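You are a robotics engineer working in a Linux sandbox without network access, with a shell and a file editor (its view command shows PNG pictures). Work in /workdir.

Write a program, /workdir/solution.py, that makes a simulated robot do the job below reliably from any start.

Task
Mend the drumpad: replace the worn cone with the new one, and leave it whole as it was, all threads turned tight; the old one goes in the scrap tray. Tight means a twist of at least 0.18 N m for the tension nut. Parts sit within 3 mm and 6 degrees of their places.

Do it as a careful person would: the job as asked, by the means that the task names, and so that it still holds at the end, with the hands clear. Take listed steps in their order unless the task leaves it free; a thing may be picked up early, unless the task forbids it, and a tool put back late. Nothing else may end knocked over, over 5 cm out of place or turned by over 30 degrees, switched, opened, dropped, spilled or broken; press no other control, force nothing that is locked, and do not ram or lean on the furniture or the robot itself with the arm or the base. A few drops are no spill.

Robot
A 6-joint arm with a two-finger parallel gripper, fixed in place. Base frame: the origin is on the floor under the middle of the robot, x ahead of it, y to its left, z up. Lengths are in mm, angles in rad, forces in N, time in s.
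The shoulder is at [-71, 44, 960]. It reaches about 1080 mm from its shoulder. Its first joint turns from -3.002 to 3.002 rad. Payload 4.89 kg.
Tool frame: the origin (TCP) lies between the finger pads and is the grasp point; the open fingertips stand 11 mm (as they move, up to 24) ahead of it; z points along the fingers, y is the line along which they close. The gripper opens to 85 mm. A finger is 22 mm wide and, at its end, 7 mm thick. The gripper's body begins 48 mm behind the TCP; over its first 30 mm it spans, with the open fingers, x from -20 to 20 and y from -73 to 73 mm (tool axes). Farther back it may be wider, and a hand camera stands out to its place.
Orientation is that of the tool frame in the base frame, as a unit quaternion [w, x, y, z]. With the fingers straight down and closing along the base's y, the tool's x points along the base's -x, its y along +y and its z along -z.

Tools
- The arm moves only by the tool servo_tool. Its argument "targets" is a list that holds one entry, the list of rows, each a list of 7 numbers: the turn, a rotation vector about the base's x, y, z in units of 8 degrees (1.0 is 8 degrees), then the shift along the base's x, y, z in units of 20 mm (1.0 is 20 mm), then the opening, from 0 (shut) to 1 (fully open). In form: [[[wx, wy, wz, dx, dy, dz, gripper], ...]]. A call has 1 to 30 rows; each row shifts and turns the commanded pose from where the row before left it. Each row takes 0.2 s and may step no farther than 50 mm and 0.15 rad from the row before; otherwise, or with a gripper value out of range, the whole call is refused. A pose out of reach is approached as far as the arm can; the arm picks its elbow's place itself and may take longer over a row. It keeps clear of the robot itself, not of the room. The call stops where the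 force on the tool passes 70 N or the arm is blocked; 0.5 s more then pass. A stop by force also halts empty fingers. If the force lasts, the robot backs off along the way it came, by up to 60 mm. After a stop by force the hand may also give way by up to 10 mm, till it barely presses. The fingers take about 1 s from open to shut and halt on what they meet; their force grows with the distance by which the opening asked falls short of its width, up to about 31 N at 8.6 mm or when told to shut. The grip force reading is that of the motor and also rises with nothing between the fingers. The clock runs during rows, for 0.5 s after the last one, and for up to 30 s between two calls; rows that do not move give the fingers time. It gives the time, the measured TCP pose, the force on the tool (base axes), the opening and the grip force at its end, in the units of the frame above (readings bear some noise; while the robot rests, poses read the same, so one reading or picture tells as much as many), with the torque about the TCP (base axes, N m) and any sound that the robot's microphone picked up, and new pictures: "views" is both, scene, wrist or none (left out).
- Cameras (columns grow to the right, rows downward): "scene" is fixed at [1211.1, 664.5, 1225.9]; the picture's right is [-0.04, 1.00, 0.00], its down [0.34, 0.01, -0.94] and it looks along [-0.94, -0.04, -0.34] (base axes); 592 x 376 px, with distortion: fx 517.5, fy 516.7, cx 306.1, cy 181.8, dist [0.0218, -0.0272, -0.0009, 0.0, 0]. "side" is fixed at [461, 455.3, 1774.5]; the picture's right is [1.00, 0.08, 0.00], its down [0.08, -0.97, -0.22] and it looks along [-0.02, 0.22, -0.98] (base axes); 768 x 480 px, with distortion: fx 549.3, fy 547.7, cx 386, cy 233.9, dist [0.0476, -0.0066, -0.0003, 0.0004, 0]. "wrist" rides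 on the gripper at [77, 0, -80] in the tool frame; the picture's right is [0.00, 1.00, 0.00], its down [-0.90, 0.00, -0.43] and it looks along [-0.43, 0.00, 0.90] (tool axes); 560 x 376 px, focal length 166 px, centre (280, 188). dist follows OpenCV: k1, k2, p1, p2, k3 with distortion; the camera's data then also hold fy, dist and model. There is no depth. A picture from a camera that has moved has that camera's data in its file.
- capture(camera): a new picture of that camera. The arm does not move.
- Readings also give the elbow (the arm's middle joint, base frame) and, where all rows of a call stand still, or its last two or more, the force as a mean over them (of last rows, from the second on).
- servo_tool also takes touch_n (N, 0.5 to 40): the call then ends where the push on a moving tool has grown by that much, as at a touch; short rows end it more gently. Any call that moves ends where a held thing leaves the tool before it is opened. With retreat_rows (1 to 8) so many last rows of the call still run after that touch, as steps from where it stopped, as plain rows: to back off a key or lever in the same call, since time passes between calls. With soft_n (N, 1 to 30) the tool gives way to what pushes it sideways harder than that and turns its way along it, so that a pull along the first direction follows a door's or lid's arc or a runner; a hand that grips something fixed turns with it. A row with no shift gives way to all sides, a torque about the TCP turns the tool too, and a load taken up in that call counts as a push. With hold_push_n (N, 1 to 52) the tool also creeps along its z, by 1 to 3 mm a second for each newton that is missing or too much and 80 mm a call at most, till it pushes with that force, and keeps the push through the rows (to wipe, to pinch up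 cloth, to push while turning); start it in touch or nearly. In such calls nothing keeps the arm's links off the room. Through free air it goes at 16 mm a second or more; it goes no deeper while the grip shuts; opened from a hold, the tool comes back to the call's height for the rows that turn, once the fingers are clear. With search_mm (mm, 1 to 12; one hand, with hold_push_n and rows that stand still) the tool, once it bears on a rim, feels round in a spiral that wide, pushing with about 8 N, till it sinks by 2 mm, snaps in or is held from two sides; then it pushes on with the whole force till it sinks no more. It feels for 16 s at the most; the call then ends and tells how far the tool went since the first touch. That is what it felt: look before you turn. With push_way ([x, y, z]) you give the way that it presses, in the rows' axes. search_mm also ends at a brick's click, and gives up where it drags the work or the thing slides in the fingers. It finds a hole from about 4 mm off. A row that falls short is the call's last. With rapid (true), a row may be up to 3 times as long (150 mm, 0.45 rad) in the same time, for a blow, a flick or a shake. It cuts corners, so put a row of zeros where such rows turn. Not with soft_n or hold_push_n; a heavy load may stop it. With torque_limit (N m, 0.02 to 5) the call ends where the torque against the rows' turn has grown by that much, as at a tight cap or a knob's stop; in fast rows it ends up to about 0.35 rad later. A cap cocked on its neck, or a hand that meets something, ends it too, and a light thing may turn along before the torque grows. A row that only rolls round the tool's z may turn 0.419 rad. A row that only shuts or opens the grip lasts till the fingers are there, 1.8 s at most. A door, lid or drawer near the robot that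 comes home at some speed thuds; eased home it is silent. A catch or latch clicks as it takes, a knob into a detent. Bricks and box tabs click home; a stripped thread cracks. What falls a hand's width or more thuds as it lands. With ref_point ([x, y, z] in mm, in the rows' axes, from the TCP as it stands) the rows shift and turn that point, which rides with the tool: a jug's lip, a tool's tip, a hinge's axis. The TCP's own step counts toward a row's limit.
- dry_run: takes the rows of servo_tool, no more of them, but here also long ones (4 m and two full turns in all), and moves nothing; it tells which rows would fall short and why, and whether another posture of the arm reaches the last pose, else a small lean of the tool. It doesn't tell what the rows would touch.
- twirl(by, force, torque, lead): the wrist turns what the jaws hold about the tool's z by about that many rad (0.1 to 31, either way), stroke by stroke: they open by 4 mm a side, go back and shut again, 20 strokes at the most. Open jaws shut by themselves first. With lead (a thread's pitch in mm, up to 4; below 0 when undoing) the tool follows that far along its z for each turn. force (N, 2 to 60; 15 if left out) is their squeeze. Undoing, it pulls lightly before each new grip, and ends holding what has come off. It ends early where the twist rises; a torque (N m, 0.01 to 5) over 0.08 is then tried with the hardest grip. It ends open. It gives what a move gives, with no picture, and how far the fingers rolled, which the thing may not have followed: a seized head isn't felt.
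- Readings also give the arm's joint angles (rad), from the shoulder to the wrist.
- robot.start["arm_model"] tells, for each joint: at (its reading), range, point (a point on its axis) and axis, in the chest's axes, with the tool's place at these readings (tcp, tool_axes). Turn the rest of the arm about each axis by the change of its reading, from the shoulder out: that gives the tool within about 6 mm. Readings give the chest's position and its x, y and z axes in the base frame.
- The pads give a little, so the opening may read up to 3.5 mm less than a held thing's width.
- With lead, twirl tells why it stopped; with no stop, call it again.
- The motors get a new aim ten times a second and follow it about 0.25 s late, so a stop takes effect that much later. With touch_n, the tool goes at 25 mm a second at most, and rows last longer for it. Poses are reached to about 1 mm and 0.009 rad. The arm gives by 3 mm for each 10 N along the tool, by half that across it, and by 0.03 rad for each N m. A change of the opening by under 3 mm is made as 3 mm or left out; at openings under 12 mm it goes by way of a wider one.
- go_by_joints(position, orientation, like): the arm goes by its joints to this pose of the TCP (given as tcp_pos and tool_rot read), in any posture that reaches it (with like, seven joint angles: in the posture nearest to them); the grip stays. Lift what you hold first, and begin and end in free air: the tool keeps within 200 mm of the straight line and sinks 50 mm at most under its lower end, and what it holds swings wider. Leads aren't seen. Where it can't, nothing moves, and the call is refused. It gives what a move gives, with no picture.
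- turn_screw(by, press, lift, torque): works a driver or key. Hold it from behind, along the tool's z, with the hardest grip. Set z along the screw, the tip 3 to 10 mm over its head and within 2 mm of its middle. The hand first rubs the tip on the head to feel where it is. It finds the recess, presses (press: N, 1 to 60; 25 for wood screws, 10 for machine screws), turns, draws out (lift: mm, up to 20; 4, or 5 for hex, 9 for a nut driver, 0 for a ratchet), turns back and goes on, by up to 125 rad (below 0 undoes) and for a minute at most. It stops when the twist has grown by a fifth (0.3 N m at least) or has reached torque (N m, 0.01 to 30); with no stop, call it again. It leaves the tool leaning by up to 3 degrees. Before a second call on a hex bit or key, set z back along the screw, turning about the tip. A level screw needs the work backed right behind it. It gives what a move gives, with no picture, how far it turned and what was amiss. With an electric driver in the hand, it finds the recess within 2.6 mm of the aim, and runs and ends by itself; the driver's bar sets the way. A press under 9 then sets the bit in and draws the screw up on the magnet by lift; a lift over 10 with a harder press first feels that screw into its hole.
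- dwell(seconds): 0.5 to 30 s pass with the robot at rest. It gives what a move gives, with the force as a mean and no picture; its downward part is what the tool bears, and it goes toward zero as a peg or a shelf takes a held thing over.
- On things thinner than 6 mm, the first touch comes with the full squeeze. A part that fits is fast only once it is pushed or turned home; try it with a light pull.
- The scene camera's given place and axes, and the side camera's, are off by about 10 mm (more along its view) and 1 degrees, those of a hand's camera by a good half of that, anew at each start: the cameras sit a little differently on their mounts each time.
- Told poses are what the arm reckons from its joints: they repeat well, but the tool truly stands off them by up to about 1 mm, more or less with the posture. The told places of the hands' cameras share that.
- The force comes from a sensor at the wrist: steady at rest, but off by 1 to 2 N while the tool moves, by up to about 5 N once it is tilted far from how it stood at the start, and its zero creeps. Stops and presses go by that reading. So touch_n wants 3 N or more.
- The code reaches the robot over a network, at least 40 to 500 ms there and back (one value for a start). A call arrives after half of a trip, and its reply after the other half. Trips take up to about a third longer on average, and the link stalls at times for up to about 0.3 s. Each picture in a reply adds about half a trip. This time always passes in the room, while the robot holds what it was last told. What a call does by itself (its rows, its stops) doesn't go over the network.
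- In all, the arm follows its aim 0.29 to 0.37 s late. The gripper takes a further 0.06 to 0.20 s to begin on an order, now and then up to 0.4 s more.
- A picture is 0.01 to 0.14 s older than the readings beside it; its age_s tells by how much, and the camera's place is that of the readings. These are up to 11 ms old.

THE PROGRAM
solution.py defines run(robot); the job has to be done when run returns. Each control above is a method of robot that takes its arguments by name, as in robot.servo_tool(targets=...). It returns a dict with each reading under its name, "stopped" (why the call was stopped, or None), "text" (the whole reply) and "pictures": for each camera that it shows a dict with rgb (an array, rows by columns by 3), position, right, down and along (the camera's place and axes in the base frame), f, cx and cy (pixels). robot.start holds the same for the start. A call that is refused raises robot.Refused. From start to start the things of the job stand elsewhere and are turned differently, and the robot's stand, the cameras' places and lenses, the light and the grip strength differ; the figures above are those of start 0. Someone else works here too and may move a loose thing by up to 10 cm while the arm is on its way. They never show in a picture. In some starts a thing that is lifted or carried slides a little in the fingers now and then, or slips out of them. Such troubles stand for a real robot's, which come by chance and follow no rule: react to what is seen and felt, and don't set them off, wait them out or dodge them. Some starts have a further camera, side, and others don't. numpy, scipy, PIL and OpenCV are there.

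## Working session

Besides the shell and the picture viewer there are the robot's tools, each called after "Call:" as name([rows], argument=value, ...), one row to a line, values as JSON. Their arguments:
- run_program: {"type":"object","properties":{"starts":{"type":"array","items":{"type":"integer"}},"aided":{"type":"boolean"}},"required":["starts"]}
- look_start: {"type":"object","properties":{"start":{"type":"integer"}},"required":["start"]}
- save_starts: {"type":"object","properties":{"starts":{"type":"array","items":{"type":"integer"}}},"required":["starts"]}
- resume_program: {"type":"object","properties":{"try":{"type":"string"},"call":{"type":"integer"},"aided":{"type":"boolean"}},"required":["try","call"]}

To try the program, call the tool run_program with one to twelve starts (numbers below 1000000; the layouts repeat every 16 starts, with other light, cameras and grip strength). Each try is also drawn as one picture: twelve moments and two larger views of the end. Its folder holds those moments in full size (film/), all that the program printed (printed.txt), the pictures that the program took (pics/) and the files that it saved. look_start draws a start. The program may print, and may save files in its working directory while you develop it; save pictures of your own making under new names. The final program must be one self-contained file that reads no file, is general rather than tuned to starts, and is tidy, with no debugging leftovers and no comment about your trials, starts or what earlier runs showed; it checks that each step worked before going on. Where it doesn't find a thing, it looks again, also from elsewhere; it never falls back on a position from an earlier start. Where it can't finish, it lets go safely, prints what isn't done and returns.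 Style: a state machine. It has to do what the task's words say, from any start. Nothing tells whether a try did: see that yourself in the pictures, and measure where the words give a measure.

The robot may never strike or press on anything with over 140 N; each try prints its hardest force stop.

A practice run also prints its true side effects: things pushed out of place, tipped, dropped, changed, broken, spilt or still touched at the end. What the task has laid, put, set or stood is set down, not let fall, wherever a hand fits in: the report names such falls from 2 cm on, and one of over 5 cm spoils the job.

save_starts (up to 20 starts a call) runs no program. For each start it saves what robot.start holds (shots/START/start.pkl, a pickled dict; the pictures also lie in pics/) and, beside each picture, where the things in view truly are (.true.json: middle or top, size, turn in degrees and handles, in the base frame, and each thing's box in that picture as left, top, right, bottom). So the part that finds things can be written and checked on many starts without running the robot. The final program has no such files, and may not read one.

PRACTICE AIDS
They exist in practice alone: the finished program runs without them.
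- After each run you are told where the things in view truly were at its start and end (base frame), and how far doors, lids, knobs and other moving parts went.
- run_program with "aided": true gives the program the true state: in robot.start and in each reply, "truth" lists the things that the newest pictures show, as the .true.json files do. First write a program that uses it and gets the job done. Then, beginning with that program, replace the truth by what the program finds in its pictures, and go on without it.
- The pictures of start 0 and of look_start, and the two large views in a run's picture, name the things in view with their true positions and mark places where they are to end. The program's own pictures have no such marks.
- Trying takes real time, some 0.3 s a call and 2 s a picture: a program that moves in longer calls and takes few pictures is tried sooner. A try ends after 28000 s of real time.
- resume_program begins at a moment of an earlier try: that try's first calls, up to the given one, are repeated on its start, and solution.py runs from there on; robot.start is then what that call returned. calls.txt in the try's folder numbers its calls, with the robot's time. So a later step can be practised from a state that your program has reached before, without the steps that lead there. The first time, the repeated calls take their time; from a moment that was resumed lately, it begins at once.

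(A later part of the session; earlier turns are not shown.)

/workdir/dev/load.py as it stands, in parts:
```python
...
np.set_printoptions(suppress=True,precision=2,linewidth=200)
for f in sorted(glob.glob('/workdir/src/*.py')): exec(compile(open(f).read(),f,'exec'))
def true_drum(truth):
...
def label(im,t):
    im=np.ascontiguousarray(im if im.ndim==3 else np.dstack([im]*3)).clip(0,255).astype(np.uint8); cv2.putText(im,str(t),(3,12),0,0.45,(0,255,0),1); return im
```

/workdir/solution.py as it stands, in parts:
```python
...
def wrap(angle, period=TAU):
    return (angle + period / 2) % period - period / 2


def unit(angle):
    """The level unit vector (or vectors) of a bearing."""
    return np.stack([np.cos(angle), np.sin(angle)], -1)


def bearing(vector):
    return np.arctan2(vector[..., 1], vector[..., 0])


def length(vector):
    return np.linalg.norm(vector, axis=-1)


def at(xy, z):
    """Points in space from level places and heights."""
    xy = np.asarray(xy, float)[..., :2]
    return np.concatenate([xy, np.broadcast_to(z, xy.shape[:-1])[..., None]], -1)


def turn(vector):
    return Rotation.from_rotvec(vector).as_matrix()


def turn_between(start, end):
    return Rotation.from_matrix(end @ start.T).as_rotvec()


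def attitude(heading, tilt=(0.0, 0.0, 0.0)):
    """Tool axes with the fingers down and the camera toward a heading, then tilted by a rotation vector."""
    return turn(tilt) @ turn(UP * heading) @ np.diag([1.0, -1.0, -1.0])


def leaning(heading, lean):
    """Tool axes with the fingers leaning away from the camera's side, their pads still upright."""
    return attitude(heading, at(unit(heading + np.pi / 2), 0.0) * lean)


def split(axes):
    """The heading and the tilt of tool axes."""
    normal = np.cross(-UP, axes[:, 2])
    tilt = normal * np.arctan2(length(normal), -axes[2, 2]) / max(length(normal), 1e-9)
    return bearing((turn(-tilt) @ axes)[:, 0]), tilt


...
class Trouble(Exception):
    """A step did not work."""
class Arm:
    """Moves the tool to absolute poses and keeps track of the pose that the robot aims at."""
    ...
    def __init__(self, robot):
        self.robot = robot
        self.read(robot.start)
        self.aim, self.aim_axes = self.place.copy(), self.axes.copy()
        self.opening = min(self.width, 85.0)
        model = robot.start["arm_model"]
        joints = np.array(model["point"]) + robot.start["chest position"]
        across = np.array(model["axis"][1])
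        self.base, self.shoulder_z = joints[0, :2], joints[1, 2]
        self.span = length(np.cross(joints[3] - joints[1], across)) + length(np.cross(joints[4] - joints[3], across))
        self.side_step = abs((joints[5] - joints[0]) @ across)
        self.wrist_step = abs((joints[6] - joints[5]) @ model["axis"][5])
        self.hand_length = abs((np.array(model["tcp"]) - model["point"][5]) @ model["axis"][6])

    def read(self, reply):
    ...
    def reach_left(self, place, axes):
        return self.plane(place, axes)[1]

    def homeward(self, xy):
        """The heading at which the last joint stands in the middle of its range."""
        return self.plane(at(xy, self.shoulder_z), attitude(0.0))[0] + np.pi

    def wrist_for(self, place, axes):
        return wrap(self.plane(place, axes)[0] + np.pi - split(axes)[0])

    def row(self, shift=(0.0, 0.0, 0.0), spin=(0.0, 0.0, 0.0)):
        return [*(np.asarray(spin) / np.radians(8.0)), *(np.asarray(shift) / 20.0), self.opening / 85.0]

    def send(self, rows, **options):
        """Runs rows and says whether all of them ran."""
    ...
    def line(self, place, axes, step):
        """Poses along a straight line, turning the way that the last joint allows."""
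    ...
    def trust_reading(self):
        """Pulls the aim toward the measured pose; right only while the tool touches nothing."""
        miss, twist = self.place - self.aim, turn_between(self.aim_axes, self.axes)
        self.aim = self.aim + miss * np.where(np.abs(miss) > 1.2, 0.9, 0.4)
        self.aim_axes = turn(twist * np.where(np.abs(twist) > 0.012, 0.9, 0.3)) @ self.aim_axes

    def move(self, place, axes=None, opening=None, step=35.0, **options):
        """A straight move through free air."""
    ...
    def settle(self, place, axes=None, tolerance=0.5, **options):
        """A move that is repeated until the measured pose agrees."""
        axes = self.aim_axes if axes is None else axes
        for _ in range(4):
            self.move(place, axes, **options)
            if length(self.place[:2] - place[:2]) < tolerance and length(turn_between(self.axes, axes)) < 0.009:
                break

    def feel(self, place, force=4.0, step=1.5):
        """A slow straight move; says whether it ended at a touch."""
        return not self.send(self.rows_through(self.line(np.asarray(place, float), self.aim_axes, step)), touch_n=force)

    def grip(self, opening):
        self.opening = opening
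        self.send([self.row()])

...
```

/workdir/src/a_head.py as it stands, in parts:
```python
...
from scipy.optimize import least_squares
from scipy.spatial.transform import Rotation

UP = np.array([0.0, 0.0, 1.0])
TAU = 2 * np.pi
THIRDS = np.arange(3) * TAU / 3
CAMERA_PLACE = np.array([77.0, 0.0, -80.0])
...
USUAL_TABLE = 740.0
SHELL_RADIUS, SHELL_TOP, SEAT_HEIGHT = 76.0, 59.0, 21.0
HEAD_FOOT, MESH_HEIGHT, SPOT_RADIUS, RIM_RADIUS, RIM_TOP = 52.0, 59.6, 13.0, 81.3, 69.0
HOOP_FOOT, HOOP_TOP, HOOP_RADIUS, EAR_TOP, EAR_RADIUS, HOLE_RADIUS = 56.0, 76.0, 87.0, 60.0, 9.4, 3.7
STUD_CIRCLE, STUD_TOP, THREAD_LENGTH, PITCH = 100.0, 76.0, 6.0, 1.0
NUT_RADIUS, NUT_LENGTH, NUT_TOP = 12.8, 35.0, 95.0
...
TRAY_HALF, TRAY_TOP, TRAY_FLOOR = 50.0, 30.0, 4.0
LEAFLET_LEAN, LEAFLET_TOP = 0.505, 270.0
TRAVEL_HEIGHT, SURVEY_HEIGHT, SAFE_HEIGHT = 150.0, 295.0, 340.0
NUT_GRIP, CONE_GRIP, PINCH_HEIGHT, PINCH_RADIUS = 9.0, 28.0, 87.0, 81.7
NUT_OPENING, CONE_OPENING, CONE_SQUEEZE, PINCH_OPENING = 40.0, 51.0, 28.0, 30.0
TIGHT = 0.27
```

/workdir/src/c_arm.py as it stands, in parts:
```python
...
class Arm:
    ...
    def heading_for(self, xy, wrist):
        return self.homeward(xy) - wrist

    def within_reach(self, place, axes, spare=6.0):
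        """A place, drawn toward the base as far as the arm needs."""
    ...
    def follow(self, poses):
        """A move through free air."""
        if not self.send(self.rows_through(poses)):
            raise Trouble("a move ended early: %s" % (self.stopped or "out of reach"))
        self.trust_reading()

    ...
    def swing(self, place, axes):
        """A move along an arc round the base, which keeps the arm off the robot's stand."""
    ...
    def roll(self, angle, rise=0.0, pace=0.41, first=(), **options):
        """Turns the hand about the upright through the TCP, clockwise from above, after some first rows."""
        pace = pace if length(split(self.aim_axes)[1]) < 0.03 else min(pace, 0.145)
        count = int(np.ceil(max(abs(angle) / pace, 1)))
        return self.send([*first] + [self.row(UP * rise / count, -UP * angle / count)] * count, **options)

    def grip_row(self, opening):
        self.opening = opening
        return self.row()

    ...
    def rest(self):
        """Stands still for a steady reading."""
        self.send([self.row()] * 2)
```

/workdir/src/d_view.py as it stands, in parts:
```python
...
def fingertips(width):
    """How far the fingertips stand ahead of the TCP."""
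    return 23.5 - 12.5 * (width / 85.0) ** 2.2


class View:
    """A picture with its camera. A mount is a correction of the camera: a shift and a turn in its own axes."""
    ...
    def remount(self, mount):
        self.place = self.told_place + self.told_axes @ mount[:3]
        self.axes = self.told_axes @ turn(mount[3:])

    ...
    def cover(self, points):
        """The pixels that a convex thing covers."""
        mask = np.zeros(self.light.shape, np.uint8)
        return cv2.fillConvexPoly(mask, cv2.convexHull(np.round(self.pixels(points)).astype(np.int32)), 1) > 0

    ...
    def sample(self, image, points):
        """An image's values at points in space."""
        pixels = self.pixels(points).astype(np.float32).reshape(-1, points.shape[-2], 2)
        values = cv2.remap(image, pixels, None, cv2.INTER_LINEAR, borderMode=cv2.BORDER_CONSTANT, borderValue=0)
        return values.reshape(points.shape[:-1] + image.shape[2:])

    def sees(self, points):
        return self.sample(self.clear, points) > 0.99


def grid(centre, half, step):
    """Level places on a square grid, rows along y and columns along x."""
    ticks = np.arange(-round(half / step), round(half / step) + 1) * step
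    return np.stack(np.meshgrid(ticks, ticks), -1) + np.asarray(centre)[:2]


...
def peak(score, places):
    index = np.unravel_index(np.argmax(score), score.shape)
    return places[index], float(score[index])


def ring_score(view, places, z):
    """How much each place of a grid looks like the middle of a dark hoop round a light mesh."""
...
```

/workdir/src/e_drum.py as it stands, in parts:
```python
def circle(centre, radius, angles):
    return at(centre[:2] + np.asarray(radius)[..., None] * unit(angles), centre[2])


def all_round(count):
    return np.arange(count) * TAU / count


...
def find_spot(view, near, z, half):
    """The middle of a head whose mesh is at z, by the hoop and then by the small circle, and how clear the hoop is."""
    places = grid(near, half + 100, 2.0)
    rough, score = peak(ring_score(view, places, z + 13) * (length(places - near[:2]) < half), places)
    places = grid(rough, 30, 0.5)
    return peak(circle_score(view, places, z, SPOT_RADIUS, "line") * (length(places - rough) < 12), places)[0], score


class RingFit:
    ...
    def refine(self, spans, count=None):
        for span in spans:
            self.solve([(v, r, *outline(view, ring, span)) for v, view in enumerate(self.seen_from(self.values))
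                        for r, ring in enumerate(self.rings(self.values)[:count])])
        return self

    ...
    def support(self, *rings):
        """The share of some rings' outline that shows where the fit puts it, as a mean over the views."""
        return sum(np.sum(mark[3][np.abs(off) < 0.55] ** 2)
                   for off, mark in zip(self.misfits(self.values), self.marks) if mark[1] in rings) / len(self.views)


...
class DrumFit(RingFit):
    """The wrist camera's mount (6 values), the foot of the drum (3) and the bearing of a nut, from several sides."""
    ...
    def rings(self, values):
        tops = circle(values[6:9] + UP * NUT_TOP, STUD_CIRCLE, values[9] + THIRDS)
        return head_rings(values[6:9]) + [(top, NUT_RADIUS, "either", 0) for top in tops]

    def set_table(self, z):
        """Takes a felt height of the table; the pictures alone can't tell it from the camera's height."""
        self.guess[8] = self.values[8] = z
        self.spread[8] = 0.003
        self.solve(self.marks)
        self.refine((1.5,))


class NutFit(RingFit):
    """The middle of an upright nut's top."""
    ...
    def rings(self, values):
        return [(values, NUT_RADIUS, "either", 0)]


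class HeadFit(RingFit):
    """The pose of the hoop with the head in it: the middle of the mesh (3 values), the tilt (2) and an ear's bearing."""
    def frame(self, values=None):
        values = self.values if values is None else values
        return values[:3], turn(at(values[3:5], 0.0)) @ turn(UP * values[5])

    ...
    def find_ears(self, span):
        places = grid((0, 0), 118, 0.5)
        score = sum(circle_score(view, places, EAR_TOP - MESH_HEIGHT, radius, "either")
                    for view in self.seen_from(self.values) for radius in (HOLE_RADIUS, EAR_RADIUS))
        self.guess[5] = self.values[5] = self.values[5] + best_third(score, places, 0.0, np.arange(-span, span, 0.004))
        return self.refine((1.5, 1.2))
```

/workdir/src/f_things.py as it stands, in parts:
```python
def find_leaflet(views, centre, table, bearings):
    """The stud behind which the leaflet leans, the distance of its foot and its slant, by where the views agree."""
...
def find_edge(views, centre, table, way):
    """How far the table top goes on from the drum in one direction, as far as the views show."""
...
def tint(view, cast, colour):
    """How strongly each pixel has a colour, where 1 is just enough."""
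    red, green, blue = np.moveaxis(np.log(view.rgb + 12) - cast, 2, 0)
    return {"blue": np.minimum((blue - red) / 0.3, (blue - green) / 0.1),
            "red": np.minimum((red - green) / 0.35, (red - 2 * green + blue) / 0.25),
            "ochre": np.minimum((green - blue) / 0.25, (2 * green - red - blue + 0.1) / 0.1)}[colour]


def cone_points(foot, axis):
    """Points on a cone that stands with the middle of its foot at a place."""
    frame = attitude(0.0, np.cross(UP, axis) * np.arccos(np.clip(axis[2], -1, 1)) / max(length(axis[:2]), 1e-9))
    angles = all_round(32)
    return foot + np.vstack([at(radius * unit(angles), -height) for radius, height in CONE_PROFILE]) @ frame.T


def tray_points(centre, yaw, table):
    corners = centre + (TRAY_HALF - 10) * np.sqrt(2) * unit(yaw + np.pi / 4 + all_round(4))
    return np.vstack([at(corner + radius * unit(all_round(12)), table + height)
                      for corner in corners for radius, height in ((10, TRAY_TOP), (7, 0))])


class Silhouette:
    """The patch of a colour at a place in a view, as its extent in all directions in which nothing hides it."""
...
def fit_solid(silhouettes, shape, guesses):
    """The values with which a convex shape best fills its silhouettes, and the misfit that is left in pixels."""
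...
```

View /workdir/v/a.png

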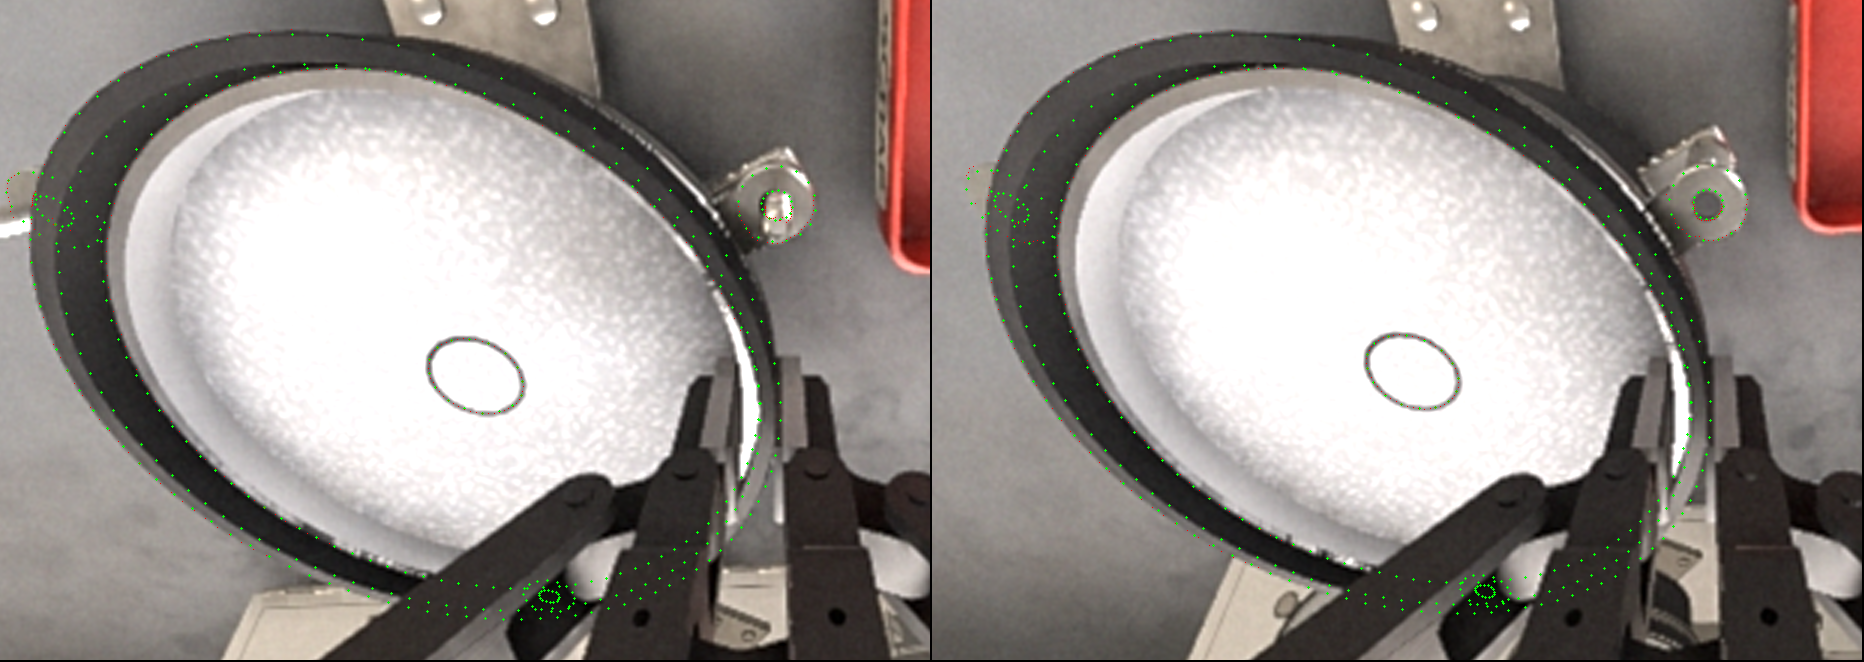

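```bash
cd /workdir; cat > src/g_bench.py <<'E'


# ---------------------------------------------------------------- the bench

def posts(xy, radius, top):
    """Upright cylinders that stand for a thing when poses are planned: x, y, radius and height."""
    xy = np.reshape(xy, (-1, 2))
    return np.column_stack([xy, np.full(len(xy), radius), np.full(len(xy), top)])


def drum_posts(centre, back):
    ways = unit(back + THIRDS)
    bracket = [centre - unit(back) * 100 + unit(back + np.pi / 2) * side for side in (-18, 0, 18)]
    return np.vstack([posts(centre + 73 * unit(all_round(60)), 4, SHELL_TOP), posts(bracket, 16, 8),
                      posts(centre + 86 * ways, 13, 46), posts(centre + STUD_CIRCLE * ways, 9, HOOP_FOOT),
                      posts(centre + STUD_CIRCLE * ways, 4, STUD_TOP)])


def head_posts(mesh, ear, table):
    lift = mesh[2] - table - MESH_HEIGHT
    return np.vstack([posts(mesh[:2] + PINCH_RADIUS * unit(all_round(60)), 6, HOOP_TOP + lift), posts(mesh[:2], 78, MESH_HEIGHT + lift),
                      posts(mesh[:2] + STUD_CIRCLE * unit(ear + THIRDS), 10, EAR_TOP + lift)])


def tray_posts(centre, yaw):
    ways = unit(all_round(48))
    return posts(centre + unit(all_round(48) + yaw) * (TRAY_HALF - 2) / np.abs(ways).max(1)[:, None], 4, TRAY_TOP)


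def hand_points(opening):
    """Points on the outside of the fingers, their links, the gripper's body and the camera, in the tool frame."""
    half, tip = opening / 2, fingertips(opening)
    sections = [(tip, 11, half + 7), (tip - 16, 11, half + 9), (tip - 30, 12, half + 12), (tip - 39, 19, half + 24),
                (tip - 54, 20, half / 2 + 47), (-48, 20, 73), (-70, 20, 73)]
    fingers = [(x * thick, side * (half + (wide - half) * part), z) for z, thick, wide in sections
               for x in (-1, 0, 1) for side in (-1, 1) for part in (0, 0.5, 1)]
    ring = unit(all_round(12))
    return np.vstack([fingers, at(40 * ring, -62.0), at(48 * ring, -130.0), at(65 * ring, -190.0),
                      at(CAMERA_PLACE[:2] + 16 * ring, -66.0), at(CAMERA_PLACE[:2] + 30 * ring, -86.0)])


class Bench:
    """The table, the drum, the leaflet that leans behind it and the things that stand around."""

    def __init__(self, fit, views):
        self.centre, self.table = fit.values[6:8].copy(), fit.values[8]
        self.back, self.foot, self.slant = find_leaflet(views, self.centre, self.table, fit.values[9] + THIRDS)
        self.left, self.front, self.right = (find_edge(views, self.centre, self.table, self.back + k * np.pi / 2) for k in (1, 2, 3))
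        self.frame = np.array([unit(self.back - np.pi / 2), unit(self.back)]).T
        self.studs = self.centre + STUD_CIRCLE * unit(self.back + THIRDS)
        ring = circle(self.point(self.centre), np.array([[140.0], [160.0], [180.0]]), all_round(60))
        tints = [(np.log(view.sample(view.rgb, ring) + 12) - view.sample(view.light, ring)[..., None])[view.sees(ring)] for view in views]
        self.cast = np.median(np.vstack(tints), axis=0)
        self.posts = {"drum": drum_posts(self.centre, self.back)}

    def point(self, xy, height=0.0):
        return at(xy, self.table + height)

    def before_leaflet(self, points, height=0.0):
        x, y = np.moveaxis((points[..., :2] - self.centre) @ self.frame, -1, 0)
        return self.foot + self.slant * x + LEAFLET_LEAN * height - y

    def inset(self, xy):
        """How far places lie inside the table's edges."""
        x, y = np.moveaxis((xy - self.centre) @ self.frame, -1, 0)
        return np.minimum(np.minimum(self.left + x, self.right - x), self.front + y)

    def gaps(self, points, skip=()):
        """How far each point in space is from the nearest thing."""
        others = np.vstack([posts(self.centre, 0, 0)] + [these for name, these in self.posts.items() if name not in skip])
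        heights = points[:, 2] - self.table
        apart = cdist(points[:, :2], others[:, :2]) - others[:, 2]
        leaflet = np.maximum(0.89 * self.before_leaflet(points, heights), heights - LEAFLET_TOP)
        return np.minimum(np.maximum(apart, heights[:, None] - others[:, 3]).min(1), leaflet)

    def room(self, place, axes, opening, skip=()):
        """How far the hand is from the nearest thing at a pose."""
        return self.gaps(place + hand_points(opening) @ axes.T, skip).min()

    def hidden(self, view, skip=()):
        """The pixels in which the drum or the tray may hide something that stands on the table."""
        mask = np.zeros(view.light.shape, bool)
        for name, these in self.posts.items():
            if name not in skip:
                for x, y, radius, top in these:
                    mask |= view.cover(np.vstack([circle(self.point((x, y), height), radius + 1, all_round(8)) for height in (0, top)]))
        return mask

    def patches(self, views, colour, height, least):
        """The middles of the patches of a colour on the table, the clearest first."""
        places = grid(self.centre, 400, 2.0)
        points = self.point(places, height)
        shown = sum(view.sees(points) & (view.sample(tint(view, self.cast, colour).astype(np.float32), points) > 1) for view in views)
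        labels, count = ndimage.label((shown > 0) & (self.inset(places) > 4) & (self.before_leaflet(places, height) > 4))
        weights = [shown * (labels == 1 + k) for k in range(count) if 4 * np.sum(labels == 1 + k) > least]
        return [np.tensordot(weight, places, 2) / weight.sum() for weight in sorted(weights, key=np.sum, reverse=True)]

    def spots(self, radius, inset, skip=()):
        """Places on the table with the gap that a round thing would have to all else there."""
        places = grid(self.centre, 330, 10.0).reshape(-1, 2)
        gaps = np.minimum(self.gaps(self.point(places), skip), length(places - self.centre) - SHELL_RADIUS) - radius
        free = (gaps > 4) & (self.inset(places) > inset)
        return places[free], gaps[free]
E
sed -i 's/^from scipy.spatial.transform import Rotation/from scipy.spatial.distance import cdist\nfrom scipy.spatial.transform import Rotation/' src/a_head.py
cat > src/h_job.py <<'E'


# ---------------------------------------------------------------- the job

class Job:
    """The state machine. Each state does one step, checks it and names the next state."""

    def __init__(self, robot):
        self.robot, self.arm = robot, Arm(robot)
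        self.mount, self.bench = np.zeros(6), None
        self.foot = None
        self.views = []
        self.tray = None
        self.cones = {}
        self.head = None
        self.nuts = [None] * 3
        self.turns = [0.0] * 3
        self.k = 0
        self.held = None

    # ------------------------------------------------------------ moving and looking

    def view(self):
        picture = self.robot.capture(camera="wrist")["pictures"]["wrist"]
        return View(picture, self.mount, self.arm.width)

    def travel(self, goal, axes, pivot=(0.0, 0.0, 0.0)):
        """Goes up, across and down to a pose."""
        arm, top = self.arm, self.bench.table + TRAVEL_HEIGHT
        stops = [(arm.aim, arm.aim_axes)]
        if length(goal[:2] - arm.aim[:2]) > 6 or length(turn_between(arm.aim_axes, axes)) > 0.2:
            stops += [(arm.within_reach(at(place, top), way), way) for place, way in (stops[0], (goal, axes)) if place[2] < top - 3]
        stops.append((goal, axes))
        poses = []
        for start, end in zip(stops, stops[1:]):
            poses += arm.line(start, end, 35.0, pivot) + [end] * (end is not stops[-1])
        arm.follow(poses)

    def look_from(self, xy, height, wrist):
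        arm = self.arm
        axes = attitude(arm.heading_for(xy, np.clip(wrap(wrist), -2.7, 2.7)))
        arm.opening = 85.0
        self.travel(arm.within_reach(self.bench.point(xy, height), axes), axes)
        return self.view()

    def grasp_axes(self, place, opening, skip, leans=(0.0, 0.12, 0.22, 0.35, 0.5, -0.22, -0.35, -0.5)):
        """The tool axes with which the hand has the most room at a place and reaches it from above."""
        arm, best, best_score = self.arm, None, -np.inf
        for lean, wrist in product(leans, np.arange(-14, 15) * 0.2):
            axes = leaning(arm.heading_for(place, wrist), lean)
            if best_score < 14 - 20 * abs(lean) and min(arm.reach_left(place + UP * rise, axes) for rise in (0, 45)) > 6:
                room = self.bench.room(place, axes, opening, skip)
                score = min(room, 14) - 20 * abs(lean) - 0.3 * abs(wrist - arm.wrist)
                if room > -3 and score > best_score:
                    best, best_score = axes, score
        if best is None:
            raise Trouble("no pose has room for the hand")
        return best

    def lower(self, place, axes, clear):
        """Takes the open hand down to a grip from some way above it."""
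        self.arm.settle(place + UP * clear, axes)
        if self.arm.feel(place[2], 7.0, 4.5):
            raise Trouble("the fingers met something on their way down")
        self.arm.trust_reading()
        self.arm.settle(place, axes, 0.6)

    def close_on(self, name, opening, least, most):
        self.arm.grip(opening)
        if not least < self.arm.width < most:
            raise Trouble("the grip on the %s reads %.1f mm" % (name, self.arm.width))
        self.held, self.held_widths = name, (least, most)

    def check_grip(self):
        if not self.held_widths[0] < self.arm.width < self.held_widths[1]:
            name, self.held = self.held, None
            raise Trouble("the %s left the fingers" % name)

    def set_down(self, place, axes, above=9.0, below=7.0):
        """Lowers the held thing until it touches, and says how far above the expected height that was."""
        self.arm.settle(place + UP * above, axes)
        self.check_grip()
        if not self.arm.feel(place[2] - below, 3.5, 1.2):
            self.check_grip()
            raise Trouble("nothing bears the %s" % self.held)
        return self.arm.place[2] - place[2]

    def release(self, opening, rise):
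        self.arm.grip(opening)
        self.held = None
        self.arm.trust_reading()
        self.arm.move(self.arm.aim + UP * rise, step=15.0)

    # ------------------------------------------------------------ getting to know the bench

    def find_drum(self):
        arm = self.arm
        places = grid(arm.base, 1100, 4.0)
        cameras = [View(picture) for name, picture in self.robot.start["pictures"].items() if name != "wrist"]
        score = sum(ndimage.maximum_filter(ring_score(view, places, USUAL_TABLE + 73), 13) for view in cameras)
        near = peak(ndimage.uniform_filter(score, 13), places)[0]
        arm.opening = 85.0
        radius, z = max(length(arm.place[:2] - arm.base), 530.0), max(arm.place[2], USUAL_TABLE + SAFE_HEIGHT)
        arm.move(at(arm.place, z))
        arm.move(at(arm.base + radius * unit(bearing(arm.place[:2] - arm.base)), z))
        stand = arm.base + radius * unit(bearing(near - arm.base))
        arm.swing(at(stand, z), attitude(arm.heading_for(stand, -np.pi / 2)))
        self.views = [self.view()]
        middle, score = find_spot(self.views[0], near, USUAL_TABLE + MESH_HEIGHT, 140)
        if score < 0.3:
            raise Trouble("the drum is not in view")
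        self.foot = at(middle, USUAL_TABLE)
        return "measure_drum"

    def measure_drum(self):
        arm, foot = self.arm, self.foot
        home = arm.homeward(foot)
        views = []
        for way, offset, height, wrist in ((0, 40, SURVEY_HEIGHT + 25, -1.57), (0, 40, SURVEY_HEIGHT + 25, 1.57), (1.57, 90, 205, 1.57),
                                           (0, -25, 160, 0.0), (-1.57, 90, 205, -1.57), (0, 60, 175, -2.6)):
            xy = foot[:2] + offset * unit(home + way)
            axes = attitude(arm.heading_for(xy, wrist))
            arm.move(arm.within_reach(at(xy, foot[2] + height), axes), axes)
            views.append(self.view())
        fit = DrumFit(views, foot)
        if fit.support(0) < 0.3 or fit.support(3, 4, 5) < 0.9:
            raise Trouble("the drum's outline is not clear")
        top = min((ring[0] for ring in fit.rings(fit.values)[3:]), key=lambda top: length(top[:2] - arm.base))
        arm.opening = 0.0
        arm.move(top + UP * 60, attitude(arm.heading_for(top, -2.6)))
        arm.settle(top + UP * (fingertips(0) + 20), arm.aim_axes, 1.0)
        if not arm.feel(top[2] + fingertips(0) - 20, 3.5, 1.2):
            raise Trouble("no nut is felt where one is seen")
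        fit.set_table(arm.place[2] - fingertips(0) - NUT_TOP)
        arm.move(arm.aim + UP * 30)
        self.mount = fit.values[:6]
        self.views += views
        self.views[0].remount(self.mount)
        bench = self.bench = Bench(fit, self.views)
        self.put_head(bench.point(bench.centre, MESH_HEIGHT), bench.back)
        for k, stud in enumerate(bench.studs):
            self.put_nut(k, bench.point(stud, NUT_TOP))
        self.note_loose_things(views[:2])
        self.views = []
        return "undo_nut"

    def put_head(self, mesh, ear):
        self.head = mesh, ear
        self.bench.posts["head"] = head_posts(mesh, ear, self.bench.table)

    def put_nut(self, k, top):
        self.nuts[k] = top
        self.bench.posts["nut %d" % k] = posts(top[:2], NUT_RADIUS + 1, top[2] - self.bench.table)

    def put_cone(self, name, foot):
        self.cones[name] = foot
        self.bench.posts[name] = posts(foot[:2], 18, foot[2] - self.bench.table + 30)

    def fit_tray(self, views):
        bench = self.bench
        for near in bench.patches(views, "red", 15, 2500)[:2]:
            def shape(values):
                return tray_points(values[:2], values[2], bench.table)

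            outlines = [Silhouette(view, tint(view, bench.cast, "red"), shape([*near, 0]), bench.hidden(view, ("tray", "worn cone")))
                        for view in views]
            values, off = fit_solid(outlines, shape, [[*near, yaw] for yaw in (0, 0.5, 1.0)])
            if off < 1.8:
                self.tray, bench.posts["tray"] = values[:2], tray_posts(values[:2], values[2])
                return True
        return False

    def fit_cone(self, name, views, near):
        bench = self.bench

        def shape(xy):
            return cone_points(at(xy, near[2]), UP)

        colour = "blue" if name == "new cone" else "ochre"
        outlines = [Silhouette(view, tint(view, bench.cast, colour), shape(near[:2]), bench.hidden(view, (name,))) for view in views]
        xy, off = fit_solid(outlines, shape, [near[:2]])
        if off < 1.5:
            self.put_cone(name, at(xy, near[2]))
        return off < 1.5

    def note_loose_things(self, views):
        self.fit_tray(views)
        for near in self.bench.patches(views, "blue", 15, 300)[:1]:
            self.put_cone("new cone", self.bench.point(near))
            self.fit_cone("new cone", views, self.cones["new cone"])

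    # ------------------------------------------------------------ the nuts

    def stroke(self, k):
        """The lean and the range of the last joint with which a nut is turned fastest."""
        arm, bench = self.arm, self.bench
        place = bench.point(bench.studs[k], NUT_TOP + NUT_GRIP)
        wrists, plans = np.arange(-20, 21) * 0.1425, []
        for lean in (0.0, 0.14, 0.2, 0.28, 0.36):
            poses = [leaning(arm.heading_for(place, wrist), lean) for wrist in wrists]
            fine = [arm.reach_left(place + UP * 10, axes) > 4.5
                    and bench.room(place, axes, NUT_OPENING, ("nut %d" % k, "head", "drum")) > 9 for axes in poses]
            for (run,) in ndimage.find_objects(ndimage.label(fine)[0]):
                low, high = wrists[run][[0, -1]]
                plans.append(((high - low) / (3 + (high - low) * (2.8 if lean else 1.0)) - 0.1 * lean, lean, low, high))
        if not plans or max(plans)[0] < 0.1:
            raise Trouble("the hand can't turn at a nut")
        return max(plans)[1:]

    def nut_pose(self, k, lean, wrist):
        place = self.bench.point(self.bench.studs[k], NUT_TOP + NUT_GRIP + min(self.turns[k] * PITCH, THREAD_LENGTH))
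        return place, leaning(self.arm.heading_for(place, wrist), lean)

    def regrip_nut(self, k, lean, wrist):
        """Opens, turns the hand back and closes on the nut again."""
        arm = self.arm
        if not arm.roll(wrist - arm.wrist, first=[arm.grip_row(NUT_OPENING)]):
            raise Trouble("the hand can't turn back")
        self.held = None
        arm.trust_reading()
        place, axes = self.nut_pose(k, lean, wrist)
        if length((arm.place - place) * (1, 1, 0.4)) > 0.6 or length(split(arm.axes)[1] - split(axes)[1]) > 0.012:
            arm.settle(place, axes)

    def undo_nut(self):
        arm, k = self.arm, self.k
        lean, low, high = self.stroke(k)
        place, axes = self.nut_pose(k, lean, high)
        arm.opening = NUT_OPENING
        self.travel(arm.within_reach(place + UP * 26, axes, 2.0), axes)
        self.lower(place, axes, 20.0)
        while self.turns[k] < 2 * THREAD_LENGTH / PITCH:
            start = arm.wrist
            ran = arm.roll(low - start, (start - low) / TAU * PITCH, first=[arm.grip_row(0.0)], torque_limit=1.0)
            if not ran or not 22 < arm.width < 28:
                raise Trouble("a nut does not turn")
            self.turns[k] += (start - arm.wrist) / TAU
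            if self.turns[k] * PITCH > THREAD_LENGTH - 0.1 and not arm.feel(arm.place[2] + 6, 6.0, 1.2):
                self.held, self.held_widths = "nut", (22, 28)
                del self.bench.posts["nut %d" % k]
                arm.feel(arm.place[2] + 10, 12.0, 2.5)
                self.check_grip()
                self.nut_drop = arm.place[2] - (self.bench.table + NUT_TOP - NUT_LENGTH + THREAD_LENGTH + 16)
                return "park_nut"
            self.regrip_nut(k, lean, high)
        raise Trouble("a nut does not come off")

    def nut_spot(self, lean):
        arm, bench = self.arm, self.bench
        places, gaps = bench.spots(NUT_RADIUS, 28)
        keep = length(places - self.head_spot()[0]) > 150
        places, gaps = places[keep], gaps[keep]
        cost = length(places - bench.studs[self.k]) / 12 - np.minimum(gaps, 42) - np.minimum(bench.inset(places), 55) / 3
        for xy in places[np.argsort(cost)]:
            place = bench.point(xy, NUT_LENGTH + NUT_GRIP)
            if arm.reach_left(place + UP * 100, attitude(0.0)) > 12:
                axes = self.grasp_axes(place, NUT_OPENING + 8, (), (lean,))
                if bench.room(place, axes, NUT_OPENING + 8) > 10:
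                    return place, axes
        raise Trouble("the table has no room for a nut")

    def park_nut(self):
        place, axes = self.nut_spot(self.lean())
        self.travel(place + UP * 30, axes)
        if self.set_down(place, axes) > 6:
            raise Trouble("something is in the nut's way")
        self.put_nut(self.k, self.bench.point(self.arm.place, NUT_LENGTH))
        self.release(NUT_OPENING + 8, 50)
        fit = NutFit([self.view()], self.nuts[self.k])
        self.note("parked", fit.values - self.nuts[self.k], fit.support(0))
        self.k += 1
        return "undo_nut" if self.k < 3 else "take_head"

    def lean(self):
        heading, tilt = split(self.arm.aim_axes)
        lean = tilt[:2] @ unit(heading + np.pi / 2)
        return lean if abs(lean) > 0.05 else 0.0

    def take_nut(self):
        arm, k = self.arm, self.k
        lean, name = self.stroke(k)[0], "nut %d" % k
        place = self.nuts[k] + UP * NUT_GRIP
        axes = self.grasp_axes(place, NUT_OPENING + 8, (name,), (lean,))
        arm.opening = NUT_OPENING + 8
        self.travel(place + UP * 42, axes)
        fit = NutFit([self.view()], self.nuts[k])
        self.note("nut seen", fit.values - self.nuts[k], fit.support(0))
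        self.put_nut(k, fit.values)
        self.lower(self.nuts[k] + UP * NUT_GRIP, axes, 24.0)
        self.close_on("nut", 0.0, 22, 28)
        self.nut_in_hand = (self.nuts[k] - arm.place) @ arm.axes * (1, 0, 1)
        del self.bench.posts[name]
        arm.move(arm.aim + UP * 20, step=10.0)
        self.check_grip()
        return "start_nut"

    def start_nut(self):
        arm, k = self.arm, self.k
        lean, low, high = self.stroke(k)
        self.turns[k] = THREAD_LENGTH / PITCH
        place, axes = self.nut_pose(k, lean, low)
        place = place - UP * NUT_GRIP - axes @ self.nut_in_hand
        self.travel(arm.within_reach(place + UP * 18, axes, 2.0), axes)
        arm.settle(place + UP * 14, axes, 0.35)
        high_by = self.set_down(place, axes, 14.0, 5.0)
        self.note("nut on stud", high_by, arm.place[:2] - place[:2])
        if high_by > 4:
            arm.send([arm.row()] * 5, hold_push_n=8, search_mm=4, push_way=(-UP).tolist())
            self.note("searched", arm.place - place)
            if arm.place[2] - place[2] > 4:
                raise Trouble("a nut does not find its stud")
        self.put_nut(k, self.bench.point(self.bench.studs[k], NUT_TOP + THREAD_LENGTH))
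        return "drive_nut"

    def drive_nut(self):
        arm, k = self.arm, self.k
        lean, low, high = self.stroke(k)
        while self.turns[k] > -3:
            start = arm.wrist
            first = [arm.grip_row(0.0), arm.row(-UP * 0.8)]
            ran = arm.roll(high - start, (start - high) / TAU * PITCH, first=first, torque_limit=0.1)
            self.turns[k] -= (arm.wrist - start) / TAU
            if not 22 < arm.width < 28:
                raise Trouble("the grip on a nut is lost")
            if not ran:
                self.note("seated", self.turns[k], arm.twist)
                return "tighten_nut"
            self.regrip_nut(k, lean, low)
        raise Trouble("a nut does not reach its seat")

    def tighten_nut(self):
        arm, k = self.arm, self.k
        lean, low, high = self.stroke(k)
        self.turns[k] = 0.0
        self.regrip_nut(k, lean, np.clip(arm.wrist - 0.3, low, max(low, high - 1.2)))
        arm.rest()
        idle = arm.twist
        arm.grip(0.0)
        for _ in range(12):
            arm.roll(np.clip((TIGHT + 0.03 - abs(arm.twist - idle)) / 1.3, 0.04, 0.14), pace=0.07)
            self.note("twist", arm.wrist, arm.twist - idle)
            if abs(arm.twist - idle) > TIGHT:
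                break
        else:
            raise Trouble("a nut does not get tight")
        self.put_nut(k, self.bench.point(self.bench.studs[k], NUT_TOP))
        self.release(NUT_OPENING, 22)
        self.k -= 1
        return "take_nut" if self.k >= 0 else "inspect"

    # ------------------------------------------------------------ the hoop and the head

    def pinch_pose(self, mesh, ear, pinch, lean=0.0):
        """The pose of the hand that holds hoop and head beside an ear, with the camera over that ear."""
        third, side = pinch
        way = ear + THIRDS[third] - side * np.pi / 6
        return at(mesh[:2] + PINCH_RADIUS * unit(way), mesh[2] + PINCH_HEIGHT - MESH_HEIGHT), leaning(way + side * np.pi / 2, lean)

    def pinch_room(self, mesh, ear, pinch):
        place, axes = self.pinch_pose(mesh, ear, pinch)
        if abs(self.arm.wrist_for(place, axes)) > 2.7 or self.arm.reach_left(at(place, self.bench.table + TRAVEL_HEIGHT), axes) < 12:
            return -np.inf
        return self.bench.room(place, axes, PINCH_OPENING, ("head", "nut 0", "nut 1", "nut 2") if mesh[2] > self.bench.table + 40 else ("head",))

    def head_spot(self, pinch=None):
        """Where the head is laid aside, and how it is turned there."""
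        bench = self.bench
        if pinch is None:
            pinch = self.best_pinch([(bench.point(bench.centre, MESH_HEIGHT), bench.back)])
        places, gaps = bench.spots(HOOP_RADIUS, 50, ("head",))
        cost = length(places - bench.centre) / 15 - np.minimum(gaps, 25) - np.minimum(bench.inset(places), 105) / 4
        for xy in places[np.argsort(cost)]:
            mesh = bench.point(xy, MESH_HEIGHT - HEAD_FOOT)
            if length(xy - self.arm.base) < 960:
                for change in sorted(np.arange(-12, 12) * TAU / 24, key=abs):
                    ears = circle(bench.point(xy), STUD_CIRCLE, bench.back + change + THIRDS)
                    if bench.gaps(ears, ("head",)).min() > 22 and self.pinch_room(mesh, bench.back + change, pinch) > 12:
                        return xy, bench.back + change
        raise Trouble("the table has no room for the head")

    def best_pinch(self, poses):
        on_drum = self.bench.point(self.bench.centre, MESH_HEIGHT), self.bench.back

        def merit(pinch):
            spare = self.arm.reach_left(*self.pinch_pose(*on_drum, pinch))
            return min(min(self.pinch_room(*pose, pinch) for pose in poses), 8) + spare / 100

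        pinch = max(product(range(3), (-1, 1)), key=merit)
        if merit(pinch) < 0:
            raise Trouble("the hand has no room at the hoop")
        return pinch

    def see_held_head(self):
        """Measures how hoop and head sit in the hand."""
        arm = self.arm
        mesh, axes = arm.place + arm.axes @ self.head_in_hand[0], arm.axes @ self.head_in_hand[1]
        ear, tilt = split(axes @ np.diag([1.0, -1.0, -1.0]))
        fit = HeadFit([self.view()], [*mesh, *tilt[:2], ear], [4, 4, 4, 0.06, 0.06, 0.02]).refine((6, 4, 2, 1.5), 4).find_ears(0.08)
        self.note("held head", fit.values - fit.guess, fit.values[3:5], [fit.support(k) for k in range(10)])
        if fit.support(0) < 0.3:
            raise Trouble("the head is not in the hand")
        mesh, axes = fit.frame()
        self.head_in_hand = (mesh - arm.place) @ arm.axes, arm.axes.T @ axes

    def hand_for_head(self, mesh, ear):
        axes = turn(UP * ear) @ self.head_in_hand[1].T
        return mesh - axes @ self.head_in_hand[0], axes

    def take_head(self):
        arm, bench = self.arm, self.bench
        on_drum = bench.point(bench.centre, MESH_HEIGHT), bench.back
        parked = self.head[0][2] < bench.table + 30
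        if parked:
            mesh, ear = self.head
            views = [self.look_from(mesh, TRAVEL_HEIGHT, wrist) for wrist in (-1.2, 1.2)]
            mesh = at(find_spot(views[1], mesh, mesh[2], 130)[0], mesh[2])
            fit = HeadFit(views, [*mesh, 0, 0, ear], [4, 4, 0.3, 0.003, 0.003, 0.1]).refine((3, 1.5), 4).find_ears(TAU / 6)
            self.note("parked head", fit.values[:3] - self.head[0], fit.values[3:5], fit.values[5] - ear, [fit.support(k) for k in range(10)])
            self.put_head(fit.values[:3], fit.values[5])
        self.pinch = self.best_pinch([on_drum, self.head])
        place, axes = self.pinch_pose(*self.head, self.pinch)
        arm.opening = PINCH_OPENING
        self.travel(place + UP * 24, axes)
        self.lower(place, axes, 16.0)
        self.close_on("head", 0.0, 7.8, 12.5)
        self.head_in_hand = (self.head[0] - arm.place) @ arm.axes, arm.axes.T @ turn(UP * self.head[1])
        del bench.posts["head"]
        if arm.feel(place[2] + 36, 14.0, 3.0):
            raise Trouble("the hoop sticks")
        self.check_grip()
        self.see_held_head()
        return "fit_head" if parked else "park_head"

    def park_head(self):
        arm = self.arm
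        xy, ear = self.head_spot(self.pinch)
        mesh = self.bench.point(xy, MESH_HEIGHT - HEAD_FOOT)
        place, axes = self.hand_for_head(mesh, ear)
        self.travel(place + UP * 60, axes, self.head_in_hand[0])
        arm.move(place + UP * 14, axes, step=12.0)
        high_by = self.set_down(place, axes, 14.0)
        self.note("head down", high_by)
        if high_by > 7:
            raise Trouble("something is in the head's way")
        self.put_head(mesh, ear)
        self.release(PINCH_OPENING, 30)
        self.put_cone("worn cone", self.bench.point(self.bench.centre, SEAT_HEIGHT))
        self.cone = "worn cone"
        return "take_cone"

    def fit_head(self):
        arm, bench = self.arm, self.bench
        mesh = bench.point(bench.centre, MESH_HEIGHT)
        place, axes = self.hand_for_head(mesh, bench.back)
        self.travel(place + UP * 42, axes, self.head_in_hand[0])
        self.check_grip()
        self.see_held_head()
        place, axes = self.hand_for_head(mesh, bench.back)
        arm.settle(place + UP * 27, axes, 0.35)
        high_by = self.set_down(place, axes, 27.0, 5.0)
        self.note("head on", high_by, arm.place[:2] - place[:2], turn_between(axes, arm.axes))
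        self.see_held_head()
        if high_by > 3:
            arm.send([arm.row()] * 5, hold_push_n=8, search_mm=3)
            self.note("searched", arm.place - place)
            if arm.place[2] - place[2] > 3:
                raise Trouble("the hoop does not go on")
        self.put_head(mesh, bench.back)
        self.release(PINCH_OPENING, 30)
        fit = HeadFit([self.look_from(bench.centre, TRAVEL_HEIGHT, arm.wrist)], [*mesh, 0, 0, bench.back], [4, 4, 4, 0.05, 0.05, 0.001]).refine((5, 3, 1.5), 4)
        self.note("head seated", fit.values - fit.guess, [fit.support(k) for k in range(4)])
        self.k = 2
        return "take_nut"

    # ------------------------------------------------------------ the cones

    def take_cone(self):
        arm, bench, name = self.arm, self.bench, self.cone
        if name == "worn cone":
            self.fit_tray([self.look_from(self.tray, 200, arm.wrist)])
        place = self.cones[name] + UP * CONE_GRIP
        axes = self.grasp_axes(place, CONE_OPENING, (name,))
        arm.opening = CONE_OPENING
        self.travel(arm.within_reach(at(place, bench.table + 125), axes), axes)
        before = self.cones[name]
        seen = self.fit_cone(name, [self.view()], self.cones[name])
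        self.note(name, seen, self.cones[name] - before)
        place = self.cones[name] + UP * CONE_GRIP
        self.lower(place, axes, 36.0)
        self.close_on(name, CONE_SQUEEZE, CONE_SQUEEZE + 0.7, 38)
        self.cone_in_hand = (self.cones[name] - arm.place) @ arm.axes * (1, 0, 1)
        del bench.posts[name]
        arm.move(arm.aim + UP * 25, step=8.0)
        self.check_grip()
        self.view()
        return "scrap_cone" if name == "worn cone" else "seat_cone"

    def put_cone_at(self, foot):
        axes = self.grasp_axes(foot + UP * CONE_GRIP, CONE_OPENING - 5, (), (self.lean(),))
        place = foot - axes @ self.cone_in_hand
        self.travel(place + UP * 45, axes)
        self.view()
        high_by = self.set_down(place, axes)
        self.note("cone down", high_by)
        self.put_cone(self.cone, foot)
        self.release(CONE_OPENING - 5, 60)
        seen = self.fit_cone(self.cone, [self.view()], foot)
        self.note("cone put", seen, self.cones[self.cone] - foot)

    def scrap_cone(self):
        self.put_cone_at(self.bench.point(self.tray, TRAY_FLOOR))
        self.cone = "new cone"
        return "take_cone"

    def seat_cone(self):
        self.put_cone_at(self.bench.point(self.bench.centre, SEAT_HEIGHT))
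        return "take_head"

    # ------------------------------------------------------------ the end

    def inspect(self):
        views = [self.look_from(self.bench.centre, 190, wrist) for wrist in (-1.4, 1.4)]
        for top in self.nuts:
            fit = NutFit(views, top, (2, 2, 4))
            self.note("final nut", fit.values - top, fit.support(0))
        self.look_from(self.bench.centre, SAFE_HEIGHT, 0.0)
        return None

    def note(self, *what):
        print("%4.0f" % self.arm.reply["clock"], *[np.round(item, 3) if not isinstance(item, (str, bool, np.bool_)) else item for item in what])

    def work(self, state="find_drum"):
        while state:
            self.state = state
            try:
                state = getattr(self, state)()
            except Trouble as trouble:
                print("Trouble in %s: %s" % (state, trouble))
                return


def run(robot):
    Job(robot).work()
E
cat > dev/tail.py <<'E'


# ---- development only
import pickle, traceback
np.set_printoptions(suppress=True, precision=3, linewidth=220)
class Recorder:
    def __init__(s, robot): s._r=robot; s.Refused=robot.Refused; s.start=robot.start; s.log=[]
    def __getattr__(s, name):
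        f=getattr(s._r,name)
        def call(**k):
            o=f(**k)
            s.log.append((name,k,{a:(b if a!='pictures' else {c:{e:g for e,g in d.items() if e!='rgb'} for c,d in b.items()}) for a,b in o.items()}))
            return o
        return call
def snapshot(job):
    d={k:v for k,v in job.__dict__.items() if k not in ('robot','arm','bench','views') and not callable(v)}
    return pickle.dumps((d,None if job.bench is None else job.bench.__dict__,{k:v for k,v in job.arm.__dict__.items() if k not in('robot','reply')}))
def restore(job,blob):
    d,b,a=pickle.loads(blob); job.__dict__.update(d); job.arm.__dict__.update(a)
    if b is not None: job.bench=Bench.__new__(Bench); job.bench.__dict__.update(b)
RESUME=None
def run(robot):
    rec=Recorder(robot); marks=[]; lines=[]
    if RESUME and 'arm_model' not in rec.start: rec.start=dict(rec.start,arm_model=RESUME[2])
    job=Job(rec)
    def note(*what):
        lines.append('%4.0f #%d '%(job.arm.reply['clock'],len(rec.log))+' '.join(str(np.round(w,3)) if not isinstance(w,(str,bool,np.bool_,type(None))) else str(w) for w in what))
    job.note=note
    for name in STATES:
        def wrapped(name=name,f=getattr(job,name)):
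            marks.append((name,len(rec.log),snapshot(job))); note('>',name)
            try: return f()
            except Exception as e: note('!!',name,repr(e)); raise
        setattr(job,name,wrapped)
    try:
        if RESUME: restore(job,RESUME[1]); job.work(RESUME[0])
        else: job.work()
    finally:
        pickle.dump((dict(rec.start,pictures={}),rec.log,marks),open('log.pkl','wb')); open('notes.txt','w').write('\n'.join(lines)+'\n')
E
cat > dev/build.py <<'E'
import sys,glob,pickle,base64,re
# usage: build.py [final | resume RUN STATE [NTH]] [+extra.py]
src=''.join(open(f).read() for f in sorted(glob.glob('/workdir/src/*.py')))
args=[a for a in sys.argv[1:] if not a.startswith('+')]; extra=''.join(open(a[1:]).read() for a in sys.argv[1:] if a.startswith('+'))
if args[:1]==['final']:
    src=re.sub(r'\n *self\.note\(.*','',src); src=re.sub(r'\n    def note\(self.*\n.*\n','',src)
    open('/workdir/solution.py','w').write(src); sys.exit()
job=src[src.index('class Job'):]
states=sorted(set(re.findall(r'"(\w+)"',job))&set(re.findall(r'def (\w+)\(self\)',job)))
tail=open('/workdir/dev/tail.py').read()+'STATES=%r\n'%states
if args[:1]==['resume']:
    start,log,marks=pickle.load(open(f'/workdir/runs/{args[1]}/log.pkl','rb'))
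    m=[m for m in marks if m[0]==args[2]][int(args[3]) if len(args)>3 else 0]
    n=sum(1 for l in open(f'/workdir/runs/{args[1]}/calls.txt') if l[:1].isdigit())-len(log)
    print('resume at call',m[1]+n)
    tail+='import base64\nRESUME=(%r,base64.b64decode(%r),%r)\n'%(m[0],base64.b64encode(m[2]),start['arm_model'])
open('/workdir/solution.py','w').write(src+tail+extra)
E
python dev/build.py; python -c "
import ast;ast.parse(open('solution.py').read())"; tail -1 solution.py; cat runs/010_start5/calls.txt | head -3; grep -n "mean" runs/008_start5/printed.txt | head -3
```

```text
STATES=['drive_nut', 'find_drum', 'fit_head', 'inspect', 'measure_drum', 'park_head', 'park_nut', 'scrap_cone', 'seat_cone', 'start_nut', 'take_cone', 'take_head', 'take_nut', 'tighten_nut', 'undo_nut']
1 0.9 s servo_tool
2 3.7 s servo_tool
3 6.1 s servo_tool
```

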